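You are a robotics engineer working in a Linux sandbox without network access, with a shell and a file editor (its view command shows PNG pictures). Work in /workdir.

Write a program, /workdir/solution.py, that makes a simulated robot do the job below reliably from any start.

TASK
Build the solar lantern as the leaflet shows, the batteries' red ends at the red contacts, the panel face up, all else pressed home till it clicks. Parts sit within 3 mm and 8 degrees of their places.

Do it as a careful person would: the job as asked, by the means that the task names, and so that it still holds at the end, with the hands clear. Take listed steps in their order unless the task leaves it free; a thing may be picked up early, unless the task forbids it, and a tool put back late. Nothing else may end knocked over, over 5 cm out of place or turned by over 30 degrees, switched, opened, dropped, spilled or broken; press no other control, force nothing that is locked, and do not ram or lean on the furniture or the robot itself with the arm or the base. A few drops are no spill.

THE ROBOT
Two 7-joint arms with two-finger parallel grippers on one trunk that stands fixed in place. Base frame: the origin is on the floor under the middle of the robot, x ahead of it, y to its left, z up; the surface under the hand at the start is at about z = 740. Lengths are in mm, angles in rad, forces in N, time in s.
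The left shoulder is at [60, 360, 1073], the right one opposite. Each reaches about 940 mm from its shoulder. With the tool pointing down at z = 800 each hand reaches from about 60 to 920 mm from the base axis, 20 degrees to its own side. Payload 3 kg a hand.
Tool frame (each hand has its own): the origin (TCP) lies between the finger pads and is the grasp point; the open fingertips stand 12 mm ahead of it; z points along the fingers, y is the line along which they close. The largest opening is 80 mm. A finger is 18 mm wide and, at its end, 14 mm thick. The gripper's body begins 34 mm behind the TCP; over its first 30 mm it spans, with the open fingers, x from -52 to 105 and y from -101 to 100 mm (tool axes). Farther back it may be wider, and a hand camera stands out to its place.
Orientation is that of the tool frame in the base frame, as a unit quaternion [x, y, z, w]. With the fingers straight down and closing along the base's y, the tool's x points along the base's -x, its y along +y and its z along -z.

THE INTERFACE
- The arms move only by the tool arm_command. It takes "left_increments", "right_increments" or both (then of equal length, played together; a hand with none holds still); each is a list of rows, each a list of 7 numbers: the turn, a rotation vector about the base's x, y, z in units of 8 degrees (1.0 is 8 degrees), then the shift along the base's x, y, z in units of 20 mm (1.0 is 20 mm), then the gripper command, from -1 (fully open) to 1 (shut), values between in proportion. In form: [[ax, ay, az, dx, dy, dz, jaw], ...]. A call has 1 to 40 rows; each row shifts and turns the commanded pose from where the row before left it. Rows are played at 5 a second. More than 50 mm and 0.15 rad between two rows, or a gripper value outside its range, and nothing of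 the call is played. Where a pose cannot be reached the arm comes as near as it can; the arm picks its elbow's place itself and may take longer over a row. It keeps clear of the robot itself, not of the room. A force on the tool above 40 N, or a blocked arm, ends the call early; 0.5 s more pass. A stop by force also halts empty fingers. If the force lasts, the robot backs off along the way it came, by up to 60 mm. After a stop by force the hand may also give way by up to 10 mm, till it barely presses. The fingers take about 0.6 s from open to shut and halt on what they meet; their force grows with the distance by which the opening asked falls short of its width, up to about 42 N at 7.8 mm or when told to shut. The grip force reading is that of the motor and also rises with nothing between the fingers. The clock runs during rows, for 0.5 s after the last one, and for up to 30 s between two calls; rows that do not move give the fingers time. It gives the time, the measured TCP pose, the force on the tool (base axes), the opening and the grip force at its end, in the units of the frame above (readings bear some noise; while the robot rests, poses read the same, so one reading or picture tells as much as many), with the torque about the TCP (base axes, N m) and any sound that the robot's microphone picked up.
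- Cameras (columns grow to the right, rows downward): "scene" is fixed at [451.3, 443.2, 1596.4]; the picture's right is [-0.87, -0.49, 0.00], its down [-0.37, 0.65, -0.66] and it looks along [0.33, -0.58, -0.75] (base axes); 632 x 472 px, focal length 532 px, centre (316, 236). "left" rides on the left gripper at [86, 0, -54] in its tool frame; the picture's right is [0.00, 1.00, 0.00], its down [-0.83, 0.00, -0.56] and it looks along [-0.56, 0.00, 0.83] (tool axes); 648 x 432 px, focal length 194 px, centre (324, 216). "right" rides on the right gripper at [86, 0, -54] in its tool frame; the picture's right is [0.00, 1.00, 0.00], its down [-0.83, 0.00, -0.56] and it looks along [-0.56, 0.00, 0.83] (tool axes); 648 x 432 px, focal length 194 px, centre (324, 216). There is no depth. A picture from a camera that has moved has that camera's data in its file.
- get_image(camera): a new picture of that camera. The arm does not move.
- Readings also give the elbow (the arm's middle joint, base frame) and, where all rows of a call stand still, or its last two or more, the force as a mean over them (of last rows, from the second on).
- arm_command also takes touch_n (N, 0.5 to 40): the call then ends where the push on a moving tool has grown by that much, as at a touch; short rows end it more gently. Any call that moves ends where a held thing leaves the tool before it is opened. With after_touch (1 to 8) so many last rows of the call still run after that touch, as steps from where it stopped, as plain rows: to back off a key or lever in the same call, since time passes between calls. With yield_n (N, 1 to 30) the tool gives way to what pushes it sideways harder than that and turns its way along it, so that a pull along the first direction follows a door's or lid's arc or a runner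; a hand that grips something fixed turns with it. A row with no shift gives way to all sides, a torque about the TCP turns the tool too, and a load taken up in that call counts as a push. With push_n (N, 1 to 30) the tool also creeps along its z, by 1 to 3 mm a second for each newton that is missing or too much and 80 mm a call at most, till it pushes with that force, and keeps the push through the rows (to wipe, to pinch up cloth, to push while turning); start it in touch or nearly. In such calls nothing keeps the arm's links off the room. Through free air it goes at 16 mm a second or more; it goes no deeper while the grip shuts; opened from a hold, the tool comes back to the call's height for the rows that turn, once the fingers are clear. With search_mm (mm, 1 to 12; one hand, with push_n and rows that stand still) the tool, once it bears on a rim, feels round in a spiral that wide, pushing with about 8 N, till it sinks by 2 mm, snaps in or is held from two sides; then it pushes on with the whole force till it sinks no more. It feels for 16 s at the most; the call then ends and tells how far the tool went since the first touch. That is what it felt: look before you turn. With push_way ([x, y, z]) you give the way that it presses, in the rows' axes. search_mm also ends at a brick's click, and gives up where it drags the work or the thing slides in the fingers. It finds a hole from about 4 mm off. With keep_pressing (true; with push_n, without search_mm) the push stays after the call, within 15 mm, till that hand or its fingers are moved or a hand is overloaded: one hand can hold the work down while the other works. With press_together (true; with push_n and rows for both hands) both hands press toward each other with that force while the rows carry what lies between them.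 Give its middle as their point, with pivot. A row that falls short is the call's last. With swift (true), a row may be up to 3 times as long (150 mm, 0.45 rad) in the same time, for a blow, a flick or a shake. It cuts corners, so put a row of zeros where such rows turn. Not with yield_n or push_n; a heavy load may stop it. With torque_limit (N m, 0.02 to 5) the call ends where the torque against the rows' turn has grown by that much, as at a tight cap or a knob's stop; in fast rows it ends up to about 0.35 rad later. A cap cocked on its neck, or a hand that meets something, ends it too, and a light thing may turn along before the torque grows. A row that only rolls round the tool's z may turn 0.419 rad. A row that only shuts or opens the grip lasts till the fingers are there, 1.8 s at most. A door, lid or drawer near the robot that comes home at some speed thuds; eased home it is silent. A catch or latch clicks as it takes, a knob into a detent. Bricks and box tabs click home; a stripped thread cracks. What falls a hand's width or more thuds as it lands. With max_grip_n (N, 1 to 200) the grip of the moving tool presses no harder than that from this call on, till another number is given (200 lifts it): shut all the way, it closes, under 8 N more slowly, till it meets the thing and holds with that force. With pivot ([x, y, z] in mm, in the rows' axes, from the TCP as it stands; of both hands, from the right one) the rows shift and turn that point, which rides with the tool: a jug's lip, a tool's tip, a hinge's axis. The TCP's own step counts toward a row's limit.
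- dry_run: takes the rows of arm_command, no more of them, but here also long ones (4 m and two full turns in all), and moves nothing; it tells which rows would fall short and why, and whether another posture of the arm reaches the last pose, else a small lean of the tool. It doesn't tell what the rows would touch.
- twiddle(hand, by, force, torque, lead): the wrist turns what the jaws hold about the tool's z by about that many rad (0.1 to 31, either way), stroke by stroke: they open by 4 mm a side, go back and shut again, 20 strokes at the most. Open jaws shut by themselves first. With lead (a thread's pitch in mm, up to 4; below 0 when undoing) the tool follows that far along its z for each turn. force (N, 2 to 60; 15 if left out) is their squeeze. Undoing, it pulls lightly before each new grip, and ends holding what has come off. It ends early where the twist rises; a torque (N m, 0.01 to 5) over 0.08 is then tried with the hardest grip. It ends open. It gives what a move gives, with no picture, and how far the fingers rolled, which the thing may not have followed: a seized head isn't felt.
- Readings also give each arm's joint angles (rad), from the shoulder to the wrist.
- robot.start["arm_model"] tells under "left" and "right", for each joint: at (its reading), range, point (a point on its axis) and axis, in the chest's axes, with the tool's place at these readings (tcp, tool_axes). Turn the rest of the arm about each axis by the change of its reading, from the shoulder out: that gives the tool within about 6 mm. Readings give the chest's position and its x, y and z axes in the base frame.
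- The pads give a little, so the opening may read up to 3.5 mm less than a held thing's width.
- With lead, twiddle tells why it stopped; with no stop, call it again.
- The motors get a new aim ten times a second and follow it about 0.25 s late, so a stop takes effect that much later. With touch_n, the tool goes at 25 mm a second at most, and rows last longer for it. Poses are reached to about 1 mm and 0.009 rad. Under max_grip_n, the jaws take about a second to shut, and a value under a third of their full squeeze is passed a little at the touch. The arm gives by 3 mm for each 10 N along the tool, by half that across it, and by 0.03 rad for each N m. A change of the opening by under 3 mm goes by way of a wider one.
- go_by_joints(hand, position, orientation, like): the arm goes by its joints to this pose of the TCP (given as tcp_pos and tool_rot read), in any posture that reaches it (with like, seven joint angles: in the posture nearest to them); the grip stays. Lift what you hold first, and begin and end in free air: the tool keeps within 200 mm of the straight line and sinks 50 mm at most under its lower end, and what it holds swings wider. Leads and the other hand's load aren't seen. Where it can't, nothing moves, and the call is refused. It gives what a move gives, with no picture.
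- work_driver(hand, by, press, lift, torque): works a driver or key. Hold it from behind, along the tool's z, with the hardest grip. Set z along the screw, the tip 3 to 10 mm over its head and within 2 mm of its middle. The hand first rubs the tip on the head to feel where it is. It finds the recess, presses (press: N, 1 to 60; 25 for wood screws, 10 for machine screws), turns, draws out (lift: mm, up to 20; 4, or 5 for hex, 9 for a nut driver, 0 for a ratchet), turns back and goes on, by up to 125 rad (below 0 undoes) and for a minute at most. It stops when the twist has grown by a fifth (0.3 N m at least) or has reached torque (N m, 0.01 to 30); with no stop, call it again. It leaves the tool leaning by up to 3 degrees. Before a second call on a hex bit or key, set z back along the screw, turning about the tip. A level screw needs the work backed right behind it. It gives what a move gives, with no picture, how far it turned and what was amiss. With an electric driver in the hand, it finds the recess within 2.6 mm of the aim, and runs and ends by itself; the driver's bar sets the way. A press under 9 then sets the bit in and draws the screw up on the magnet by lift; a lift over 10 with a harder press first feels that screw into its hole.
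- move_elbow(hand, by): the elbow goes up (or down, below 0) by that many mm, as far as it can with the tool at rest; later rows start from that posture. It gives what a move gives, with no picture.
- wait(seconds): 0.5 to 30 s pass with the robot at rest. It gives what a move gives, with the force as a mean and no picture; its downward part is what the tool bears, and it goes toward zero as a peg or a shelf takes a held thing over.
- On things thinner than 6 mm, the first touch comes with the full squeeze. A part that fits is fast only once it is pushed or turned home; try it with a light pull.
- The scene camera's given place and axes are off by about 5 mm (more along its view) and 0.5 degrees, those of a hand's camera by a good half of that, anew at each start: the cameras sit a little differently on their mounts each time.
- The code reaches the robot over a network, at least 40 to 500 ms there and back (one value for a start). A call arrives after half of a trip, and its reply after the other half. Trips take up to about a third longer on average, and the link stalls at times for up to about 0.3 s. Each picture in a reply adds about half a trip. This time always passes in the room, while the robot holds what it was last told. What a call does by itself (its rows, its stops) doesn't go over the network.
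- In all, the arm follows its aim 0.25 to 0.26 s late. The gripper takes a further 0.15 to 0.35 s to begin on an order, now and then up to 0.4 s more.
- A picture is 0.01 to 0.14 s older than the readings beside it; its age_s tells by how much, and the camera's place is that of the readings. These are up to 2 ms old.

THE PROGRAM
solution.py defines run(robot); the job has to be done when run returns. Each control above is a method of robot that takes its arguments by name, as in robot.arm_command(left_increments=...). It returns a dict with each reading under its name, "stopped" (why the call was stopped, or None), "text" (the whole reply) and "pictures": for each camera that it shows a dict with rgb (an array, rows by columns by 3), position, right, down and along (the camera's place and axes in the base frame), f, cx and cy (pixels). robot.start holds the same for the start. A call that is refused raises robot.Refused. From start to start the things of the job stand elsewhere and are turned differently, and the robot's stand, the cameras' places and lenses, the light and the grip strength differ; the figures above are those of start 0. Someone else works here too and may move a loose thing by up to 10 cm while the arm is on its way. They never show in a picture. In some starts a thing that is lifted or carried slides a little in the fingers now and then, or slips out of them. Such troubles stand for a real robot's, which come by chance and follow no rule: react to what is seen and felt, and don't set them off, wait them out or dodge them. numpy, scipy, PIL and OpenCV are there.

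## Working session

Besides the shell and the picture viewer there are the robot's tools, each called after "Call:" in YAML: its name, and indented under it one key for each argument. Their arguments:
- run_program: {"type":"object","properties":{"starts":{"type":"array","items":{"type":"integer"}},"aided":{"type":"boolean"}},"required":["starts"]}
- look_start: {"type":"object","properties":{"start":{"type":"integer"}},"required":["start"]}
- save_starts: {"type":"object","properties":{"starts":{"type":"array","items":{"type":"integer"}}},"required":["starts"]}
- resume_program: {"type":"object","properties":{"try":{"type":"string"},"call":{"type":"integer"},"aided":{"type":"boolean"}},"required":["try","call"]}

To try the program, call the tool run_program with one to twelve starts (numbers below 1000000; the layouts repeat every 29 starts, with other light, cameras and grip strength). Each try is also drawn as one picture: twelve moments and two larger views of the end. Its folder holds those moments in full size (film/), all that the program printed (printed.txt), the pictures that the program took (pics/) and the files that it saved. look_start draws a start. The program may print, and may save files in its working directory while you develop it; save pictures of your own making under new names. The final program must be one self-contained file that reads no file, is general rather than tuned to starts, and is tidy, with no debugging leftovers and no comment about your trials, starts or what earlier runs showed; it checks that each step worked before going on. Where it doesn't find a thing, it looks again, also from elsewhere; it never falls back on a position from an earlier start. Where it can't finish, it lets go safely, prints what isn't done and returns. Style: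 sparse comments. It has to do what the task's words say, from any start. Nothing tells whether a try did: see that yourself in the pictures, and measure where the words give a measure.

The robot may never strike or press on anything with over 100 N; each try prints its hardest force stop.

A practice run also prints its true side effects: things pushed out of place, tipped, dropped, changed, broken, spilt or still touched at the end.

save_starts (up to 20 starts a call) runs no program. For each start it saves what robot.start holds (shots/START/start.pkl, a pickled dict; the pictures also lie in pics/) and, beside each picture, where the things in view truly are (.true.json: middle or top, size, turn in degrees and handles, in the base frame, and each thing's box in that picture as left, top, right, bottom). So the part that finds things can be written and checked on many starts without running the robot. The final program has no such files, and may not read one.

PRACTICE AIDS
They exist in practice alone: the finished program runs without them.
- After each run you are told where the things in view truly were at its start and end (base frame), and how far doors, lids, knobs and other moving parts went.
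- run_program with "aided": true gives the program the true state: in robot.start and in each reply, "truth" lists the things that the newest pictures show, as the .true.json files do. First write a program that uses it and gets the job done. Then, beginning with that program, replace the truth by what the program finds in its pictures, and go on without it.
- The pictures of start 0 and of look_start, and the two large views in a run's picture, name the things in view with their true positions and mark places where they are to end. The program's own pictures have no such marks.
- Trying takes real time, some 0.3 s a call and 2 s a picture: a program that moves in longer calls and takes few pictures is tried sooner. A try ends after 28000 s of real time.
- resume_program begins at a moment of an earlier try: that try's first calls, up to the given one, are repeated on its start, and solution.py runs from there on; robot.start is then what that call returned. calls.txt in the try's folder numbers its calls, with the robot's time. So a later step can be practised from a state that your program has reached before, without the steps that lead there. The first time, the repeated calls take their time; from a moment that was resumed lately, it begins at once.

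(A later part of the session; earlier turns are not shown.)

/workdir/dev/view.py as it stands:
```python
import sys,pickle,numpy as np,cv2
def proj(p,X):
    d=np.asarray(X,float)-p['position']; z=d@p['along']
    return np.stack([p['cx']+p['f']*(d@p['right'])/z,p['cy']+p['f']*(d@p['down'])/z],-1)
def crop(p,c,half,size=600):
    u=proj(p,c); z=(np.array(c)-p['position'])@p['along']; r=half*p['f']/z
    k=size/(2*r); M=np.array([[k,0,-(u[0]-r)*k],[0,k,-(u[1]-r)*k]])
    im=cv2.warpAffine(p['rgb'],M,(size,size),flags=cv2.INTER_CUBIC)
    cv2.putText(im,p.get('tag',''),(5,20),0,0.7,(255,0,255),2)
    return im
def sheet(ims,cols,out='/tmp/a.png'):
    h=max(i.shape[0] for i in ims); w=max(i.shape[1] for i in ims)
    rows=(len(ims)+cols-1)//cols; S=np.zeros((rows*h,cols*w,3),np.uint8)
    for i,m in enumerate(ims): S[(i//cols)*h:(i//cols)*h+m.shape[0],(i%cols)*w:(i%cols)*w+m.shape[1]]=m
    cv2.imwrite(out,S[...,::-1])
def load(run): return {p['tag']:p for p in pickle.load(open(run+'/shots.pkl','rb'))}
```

View /tmp/a.png

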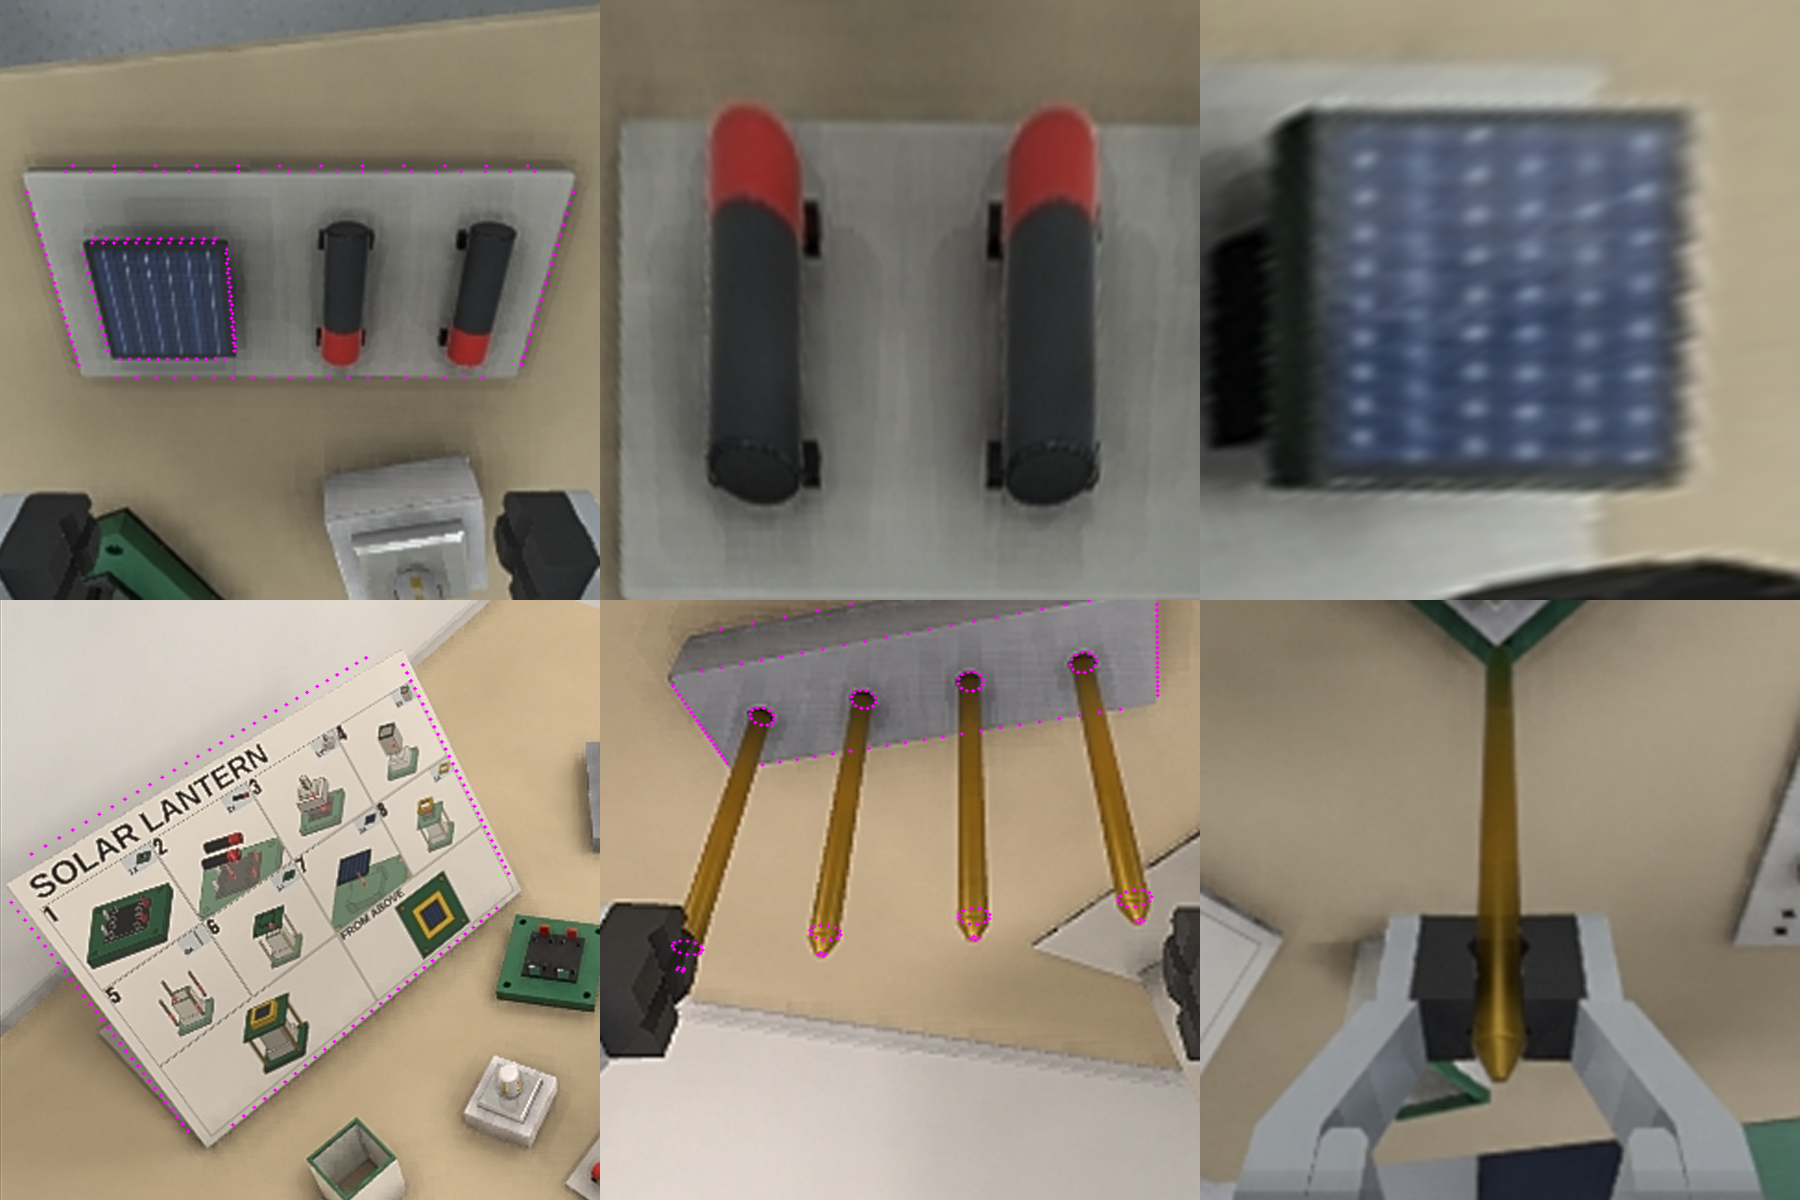

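```bash
cd /workdir; cat > /tmp/v.py <<'E'
import sys; sys.path.insert(0,'dev')
from view import *
ims=[]
for i in range(29):
    p=pickle.load(open(f'shots/{i}/start.pkl','rb'))['pictures']['left' if i%2 else 'right']
    ims.append(cv2.resize(p['rgb'][40:370],(360,183),interpolation=cv2.INTER_AREA))
sheet(ims,5)
E
python3 /tmp/v.py
```

```text
(no output)
```

View /tmp/a.png

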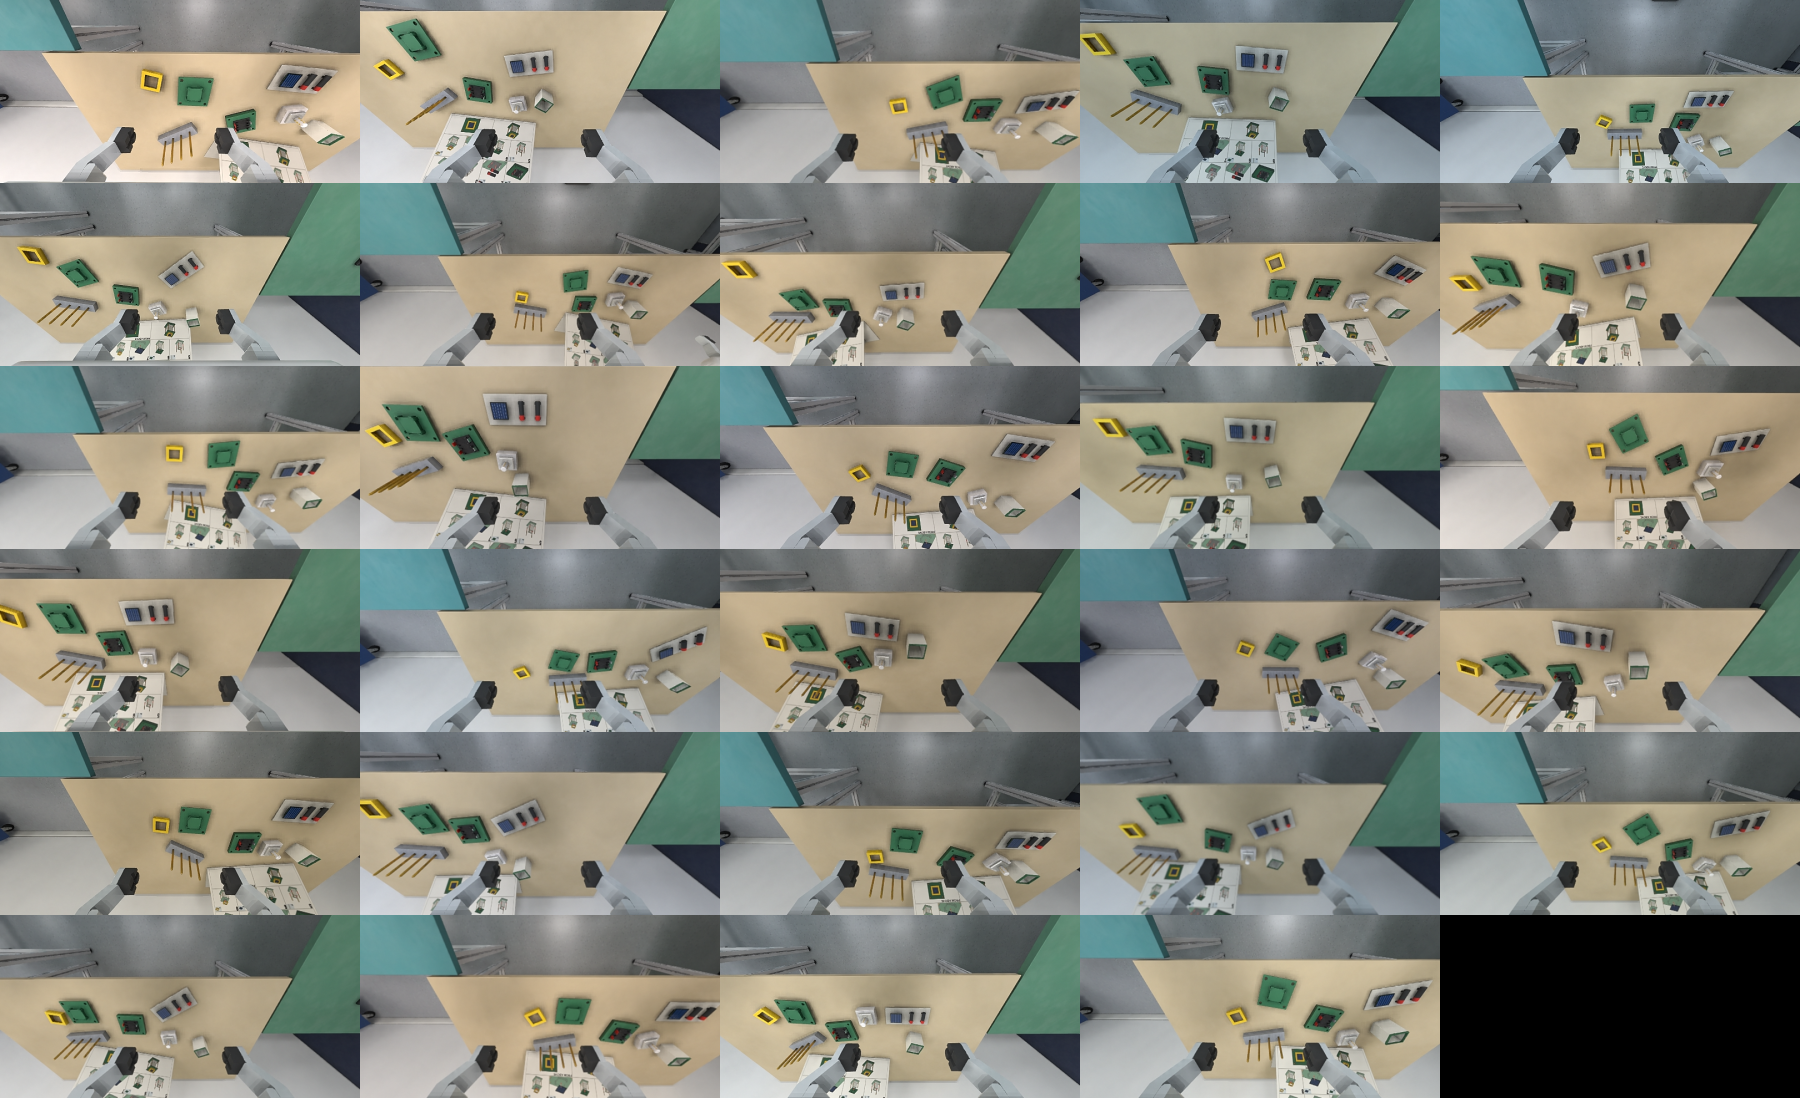

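```bash
cd /workdir; ls; ls dev runs; cat dev/view.py; cat dev/meas.py; cat dev/base1.py
```

```text
dev
pics
runs
shots
solution.py
start0
dev:
base0.py
base1.py
ex1.py
ex2.py
ex3.py
ex4.py
meas.py
view.py

runs:
003_start0
004_start18
005_start18
006_start18
007_start18
008_start3
import sys,pickle,numpy as np,cv2
def proj(p,X):
    d=np.asarray(X,float)-p['position']; z=d@p['along']
    return np.stack([p['cx']+p['f']*(d@p['right'])/z,p['cy']+p['f']*(d@p['down'])/z],-1)
def crop(p,c,half,size=600):
    u=proj(p,c); z=(np.array(c)-p['position'])@p['along']; r=half*p['f']/z
    k=size/(2*r); M=np.array([[k,0,-(u[0]-r)*k],[0,k,-(u[1]-r)*k]])
    im=cv2.warpAffine(p['rgb'],M,(size,size),flags=cv2.INTER_CUBIC)
    cv2.putText(im,p.get('tag',''),(5,20),0,0.7,(255,0,255),2)
    return im
def sheet(ims,cols,out='/tmp/a.png'):
    h=max(i.shape[0] for i in ims); w=max(i.shape[1] for i in ims)
    rows=(len(ims)+cols-1)//cols; S=np.zeros((rows*h,cols*w,3),np.uint8)
    for i,m in enumerate(ims): S[(i//cols)*h:(i//cols)*h+m.shape[0],(i%cols)*w:(i%cols)*w+m.shape[1]]=m
    cv2.imwrite(out,S[...,::-1])
def load(run): return {p['tag']:p for p in pickle.load(open(run+'/shots.pkl','rb'))}
# parametric edge fitting, for measuring the parts
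import sys; sys.path.insert(0,'/workdir/dev')
import numpy as np, cv2
from scipy.spatial.transform import Rotation as Rot
from scipy.optimize import least_squares
from scipy.ndimage import map_coordinates
from view import *
np.set_printoptions(suppress=True,precision=2,linewidth=200)
PW=np.array([.3,.3,.3,1.5,1.5,1.5,.1,.1])
def cam(p,d):
    R=np.stack([p['right'],p['down'],p['along']],1); U,_,V=np.linalg.svd(R); R=U@V
    return p['position']+R@d[:3], R@Rot.from_rotvec(d[3:6]/100).as_matrix()
def pr(p,d,X):
    c,R=cam(p,d); q=(X-c)@R; n=q[:,:2]/q[:,2:]
    f=p['f']; 
    if len(d)>6:
        n=n*(1+d[7]/100*(n**2).sum(1,keepdims=True)); f=f*(1+d[6]/100)
    return n*f+[p['cx']-.5,p['cy']-.5]
def seg(a,b,n=10):
    a=np.array(a,float);b=np.array(b,float); t=np.linspace(.08,.92,n)[:,None]
    return np.c_[a+t*(b-a),np.tile((b-a)/np.linalg.norm(b-a),(n,1))]
def rect(hx,hy,z,cx=0,cy=0,n=12):
    c=[[cx+sx*hx,cy+sy*hy,z] for sx,sy in[(1,1),(-1,1),(-1,-1),(1,-1)]]
    return np.vstack([seg(c[i],c[(i+1)%4],n) for i in range(4)])
def ups(hx,hy,z0,z1,cx=0,cy=0,n=5):
    return np.vstack([seg([cx+sx*hx,cy+sy*hy,z0],[cx+sx*hx,cy+sy*hy,z1],n) for sx in(1,-1) for sy in(1,-1)])
def circ(x,y,z,r,n=12):
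    a=np.arange(n)*2*np.pi/n
    return np.c_[x+r*np.cos(a),y+r*np.sin(a),z+0*a,-np.sin(a),np.cos(a),0*a]
def hidden(P,c,boxes):
    h=np.zeros(len(P),bool); d=c-P
    for lo,hi in boxes:
        lo=np.array(lo)+.3; hi=np.array(hi)-.3
        with np.errstate(all='ignore'): a=(lo-P)/d; b=(hi-P)/d
        t0=np.minimum(a,b).max(1); t1=np.maximum(a,b).min(1)
        h|=(t0<t1)&(t1>0)&(t0<1)
    return h
def search(img,u,nrm,r):
    s=np.arange(-r-1,r+1.01,.25); t=np.c_[-nrm[:,1],nrm[:,0]]
    prof=0
    for k in(-.7,0,.7):
        q=u[:,None]+s[None,:,None]*nrm[:,None]+k*t[:,None]
        prof=prof+cv2.remap(img,q[...,0].astype(np.float32),q[...,1].astype(np.float32),cv2.INTER_CUBIC)/3
    g=np.linalg.norm(prof[:,4:]-prof[:,:-4],axis=2); s=s[2:-2]
    sc=g*np.exp(-.5*(s/r)**2); pk=np.zeros_like(g,bool); pk[:,1:-1]=(g[:,1:-1]>=g[:,2:])&(g[:,1:-1]>g[:,:-2])
    i=np.clip((sc*pk).argmax(1),1,len(s)-2); k=np.arange(len(u))
    a,b,c=g[k,i-1],g[k,i],g[k,i+1]
    return s[i]+.25*np.clip(.5*(a-c)/(a-2*b+c-1e-9),-1,1),b*pk[k,i]
def fit(views,model,par,free,d,freecam=False,radii=(6,4,3,2,1.5,1.5),thr=8):
    par=dict(par); d=np.array(d,float)
    imgs=[cv2.GaussianBlur(p['rgb'].astype(np.float32),(0,0),.6) for p in views]
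    def world(par):
        E,B=model(par); R=Rot.from_euler('z',par['yaw'],degrees=True).as_matrix(); o=np.array([par['x'],par['y'],par['z']])
        return E[:,:3]@R.T+o,E[:,3:]@R.T,E,B,R,o
    for r in radii:
        P,T,E,B,R,o=world(par); obs=[]
        for p,img in zip(views,imgs):
            c,_=cam(p,d); vis=~hidden(E[:,:3],R.T@(c-o),B)
            u=pr(p,d,P); t=pr(p,d,P+T*.1)-u; t/=np.linalg.norm(t,axis=1,keepdims=True); n=np.c_[t[:,1],-t[:,0]]
            vis&=(u[:,0]>5)&(u[:,0]<642)&(u[:,1]>5)&(u[:,1]<360)
            s,g=search(img,u,n,r); vis&=g>thr
            obs.append((vis,(u+s[:,None]*n)[vis],n[vis]))
        def res(x):
            q=dict(par); q.update(zip(free,x)); dd=x[len(free):] if freecam else d
            P=world(q)[0]
            return np.concatenate([((pr(p,dd,P[v])-m)*n).sum(1) for p,(v,m,n) in zip(views,obs)]+([dd*PW[:len(dd)]] if freecam else []))
        x0=[par[k] for k in free]+(list(d) if freecam else [])
        sol=least_squares(res,x0,loss='cauchy',f_scale=r/5)
        par.update(zip(free,sol.x))
        if freecam: d=sol.x[len(free):]
    e=res(sol.x); sd=np.sqrt(np.diag(np.linalg.pinv(sol.jac.T@sol.jac)))*.3
    print('med',np.median(abs(e)).round(3),'n',len(e),{k:f'{par[k]:.2f}±{s:.2f}' for k,s in zip(free,sd)},d,sd[len(free):])
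    return par,d
def overlay(p,d,model,par,half,size=600,zc=15):
    E,B=model(par); R=Rot.from_euler('z',par['yaw'],degrees=True).as_matrix(); o=np.array([par['x'],par['y'],par['z']])
    c,_=cam(p,d); vis=~hidden(E[:,:3],R.T@(c-o),B); U=pr(p,d,E[vis,:3]@R.T+o)
    cc=o+[0,0,zc]; u=pr(p,d,cc[None])[0]; r=half*p['f']/((cc-c)@p['along']); k=size/2/r
    im=cv2.warpAffine(p['rgb'],np.array([[k,0,-(u[0]-r)*k],[0,k,-(u[1]-r)*k]]),(size,size),flags=cv2.INTER_CUBIC)
    for q in (U-u+r)*k: cv2.circle(im,(int(q[0]*16),int(q[1]*16)),20,(255,0,255),-1,cv2.LINE_AA,4)
    return im
def rectify(p,d,par,z,half,size=600,gain=1):
    R=Rot.from_euler('z',par['yaw'],degrees=True).as_matrix(); o=np.array([par['x'],par['y'],par['z']])
    g=(np.arange(size)+.5)/size*2*half-half; X,Y=np.meshgrid(g,-g)
    u=pr(p,d,np.c_[X.ravel(),Y.ravel(),X.ravel()*0+z]@R.T+o).reshape(size,size,2).astype(np.float32)
    im=cv2.remap(p['rgb'],u[...,0],u[...,1],cv2.INTER_CUBIC)
    return np.clip(255*(im/255.)**(1/gain),0,255).astype(np.uint8)
def tri(obs):
    A=0;b=0
    for p,d,u in obs:
        c,R=cam(p,d); v=R@np.r_[(np.array(u)-[p['cx']-.5,p['cy']-.5])/p['f'],1]; v/=np.linalg.norm(v); M=np.eye(3)-np.outer(v,v); A=A+M; b=b+M@c
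    return np.linalg.solve(A,b)
MOUNT=np.array([[0,1,0],[-.8264,0,-.5631],[-.5631,0,.8264]]).T
def rebase(p,mode='B'):
    p=dict(p); h=p['cam']; s=p['state']; Rc=np.stack([p['right'],p['down'],p['along']],1)
    Rt=Rot.from_quat(s[h+'_tool_rot']).as_matrix() if mode=='C' else Rc@MOUNT.T
    if mode=='A': return p
    p['position']=s[h+'_tcp_pos']+Rt@[86,0,-54]; p['right'],p['down'],p['along']=(Rt@MOUNT).T
    return p
def foot(q):
    E=[rect(q['h'],q['h'],q['t'],n=20)]+[circ(sx*q['a'],sy*q['a'],q['t'],q['r']) for sx in(1,-1) for sy in(1,-1)]
    E+=[rect(q['h'],q['h'],0),rect(q['px'],q['py'],q['t']),rect(q['px'],q['py'],q['pt'])]
    return np.vstack(E),[([-q['h'],-q['h'],0],[q['h'],q['h'],q['t']]),([-q['px'],-q['py'],0],[q['px'],q['py'],q['pt']])]
import numpy as np, pickle, cv2
from scipy.spatial.transform import Rotation as Rot
np.set_printoptions(suppress=True,precision=1,linewidth=200)
def Rz(a): return Rot.from_euler('z',a,degrees=True).as_matrix()
def Ry(a): return Rot.from_euler('y',a,degrees=True).as_matrix()
DOWN=np.diag([-1.,1,-1])
def tool(yaw,lean=0): return Rz(yaw)@Ry(-lean)@DOWN
def jw(w): return 1-w/40
STD=('time','left_','right_','chest','right joints','left joints')
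class Bot:
    def __init__(s,robot):
        s.r=robot; s.last={}; s.note(robot.start); s.shots=[]
        s.jaw={h:(jw(min(80,robot.start[h+'_grip_width'])) if robot.start[h+'_finger_force']<3 else 1) for h in('left','right')}
        s.cmd={h:s.pose(h) for h in s.jaw}
    def note(s,rep):
        s.last={**s.last,**rep}
        if rep.get('truth'): s.tl=rep['truth']
    def pose(s,h): return np.array(s.last[h+'_tcp_pos']),Rot.from_quat(s.last[h+'_tool_rot']).as_matrix()
    def say(s,h,tag,rep):
        p1,R1=s.pose(h); p,R=s.cmd[h]
        extra=[l.replace('the force on the tool changed by as much as was asked; the commanded pose now lies on the row\'s line, as far along as the tool got','touch') for l in rep['text'].split('\n') if not l.startswith(STD) or 'mean' in l and h in l]
        print(f"{tag} t={rep['time']} {h[0]} at {p1} err {p1-p} rot {np.degrees(Rot.from_matrix(R1@R.T).as_rotvec())} F {rep[h+'_wrist_force']} T {rep[h+'_wrist_torque']} w {rep[h+'_grip_width']} {extra}")
    def move(s,h,p=None,R=None,w=None,step=40,hold=0,tag=None,**kw):
        p0,R0=s.cmd[h]
        p=p0 if p is None else np.array(p,float); R=R0 if R is None else R
        if w is not None: s.jaw[h]=jw(w)
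        rv=Rot.from_matrix(R@R0.T).as_rotvec(); d=p-p0
        n=int(max(1,np.ceil(np.linalg.norm(d)/step),np.ceil(np.linalg.norm(rv)/0.13)))
        rows=[list(rv/n/np.radians(8))+list(d/n/20)+[s.jaw[h]]]*n+[[0]*6+[s.jaw[h]]]*hold
        for i in range(0,len(rows),40):
            rep=s.r.arm_command(**{h+'_increments':[[float(x) for x in r] for r in rows[i:i+40]]},**kw); s.note(rep)
            if rep['stopped']: break
        s.cmd[h]=(p,R)
        if tag or rep['stopped']: s.say(h,tag,rep)
        if rep['stopped'] or 'push_n' in kw: s.cmd[h]=(s.pose(h)[0],R)
        return rep
    def up(s,h,dz,**kw): return s.move(h,s.cmd[h][0]+[0,0,dz],**kw)
    def snap(s,c,tag):
        rep=s.r.get_image(camera=c); s.note(rep)
        pic=dict(rep['pictures'][c]); pic['tag']=tag; pic['cam']=c; pic['truth']=rep.get('truth')
        pic['state']={k:v for k,v in s.last.items() if k not in('pictures','text','truth','arm_model')}
        s.shots.append(pic); return pic
    def save(s): pickle.dump(s.shots,open('shots.pkl','wb'))
    def find(s,name): return [t for t in s.tl if t['name']==name]
    def tell(s,*names):
        for n in names: print('   ',[(t['name'],t['centre'],t['yaw'],t['tilt'],t['foot_top_z']) for t in s.find(n)])
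```

View /workdir/start0/pics/000_scene.png

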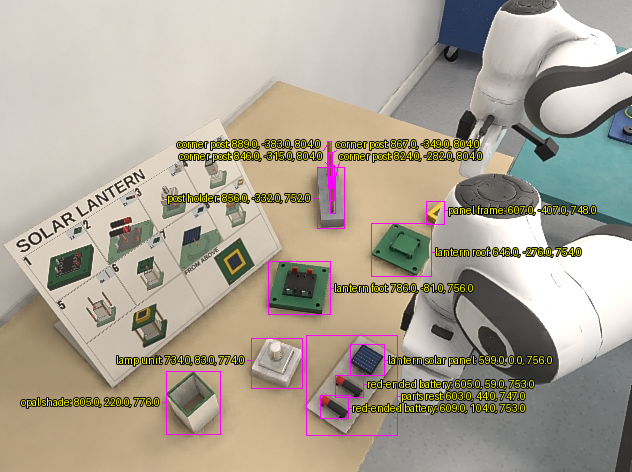

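```bash
cd /workdir; cat > /tmp/v.py <<'E'
import sys; sys.path.insert(0,'dev')
from view import *
S=load('runs/003_start0'); print(list(S))
def T(p,n): return [t for t in p['truth'] if t['name']==n][0]['centre']
ims=[]
for tag,n,h in [('foot0','lantern foot',80),('roof0','lantern roof',80),('frame0','panel frame',50),('rest0','parts rest',100),('lamp0','lamp unit',60),('shade0','opal shade',70)]:
    ims.append(crop(S[tag],T(S[tag],n),h,420))
k=[t for t in S if t.startswith('post')]
ims.append(crop(S[k[0]],np.array(T(S[k[0]],'post holder'))+[0,0,50],110,420))
ims.append(cv2.resize(S['leaf0']['rgb'],(420,280)))
sheet(ims,4)
E
python3 /tmp/v.py; cat solution.py | head -30
```

```text
['foot0', 'foot1', 'foot2', 'foot3', 'foot4', 'foot5', 'foot6', 'roof0', 'roof1', 'roof2', 'frame0', 'frame1', 'frame2', 'posts', 'rest0', 'rest1', 'rest2', 'rest3', 'lamp0', 'lamp1', 'lamp2', 'shade0', 'shade1', 'shade2', 'leaf0', 'leaf1']
import numpy as np, pickle, cv2
from scipy.spatial.transform import Rotation as Rot
np.set_printoptions(suppress=True,precision=1,linewidth=200)
def Rz(a): return Rot.from_euler('z',a,degrees=True).as_matrix()
def Ry(a): return Rot.from_euler('y',a,degrees=True).as_matrix()
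DOWN=np.diag([-1.,1,-1])
def tool(yaw,lean=0): return Rz(yaw)@Ry(-lean)@DOWN
def jw(w): return 1-w/40
STD=('time','left_','right_','chest','right joints','left joints')
class Bot:
    def __init__(s,robot):
        s.r=robot; s.last={}; s.note(robot.start); s.shots=[]
        s.jaw={h:(jw(min(80,robot.start[h+'_grip_width'])) if robot.start[h+'_finger_force']<3 else 1) for h in('left','right')}
        s.cmd={h:s.pose(h) for h in s.jaw}
    def note(s,rep):
        s.last={**s.last,**rep}
        if rep.get('truth'): s.tl=rep['truth']
    def pose(s,h): return np.array(s.last[h+'_tcp_pos']),Rot.from_quat(s.last[h+'_tool_rot']).as_matrix()
    def say(s,h,tag,rep):
        p1,R1=s.pose(h); p,R=s.cmd[h]
        extra=[l.replace('the force on the tool changed by as much as was asked; the commanded pose now lies on the row\'s line, as far along as the tool got','touch') for l in rep['text'].split('\n') if not l.startswith(STD) or 'mean' in l and h in l]
        print(f"{tag} t={rep['time']} {h[0]} at {p1} err {p1-p} rot {np.degrees(Rot.from_matrix(R1@R.T).as_rotvec())} F {rep[h+'_wrist_force']} T {rep[h+'_wrist_torque']} w {rep[h+'_grip_width']} {extra}")
    def move(s,h,p=None,R=None,w=None,step=40,hold=0,tag=None,**kw):
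        p0,R0=s.cmd[h]
        p=p0 if p is None else np.array(p,float); R=R0 if R is None else R
        if w is not None: s.jaw[h]=jw(w)
        rv=Rot.from_matrix(R@R0.T).as_rotvec(); d=p-p0
        n=int(max(1,np.ceil(np.linalg.norm(d)/step),np.ceil(np.linalg.norm(rv)/0.13)))
        rows=[list(rv/n/np.radians(8))+list(d/n/20)+[s.jaw[h]]]*n+[[0]*6+[s.jaw[h]]]*hold
        for i in range(0,len(rows),40):
```

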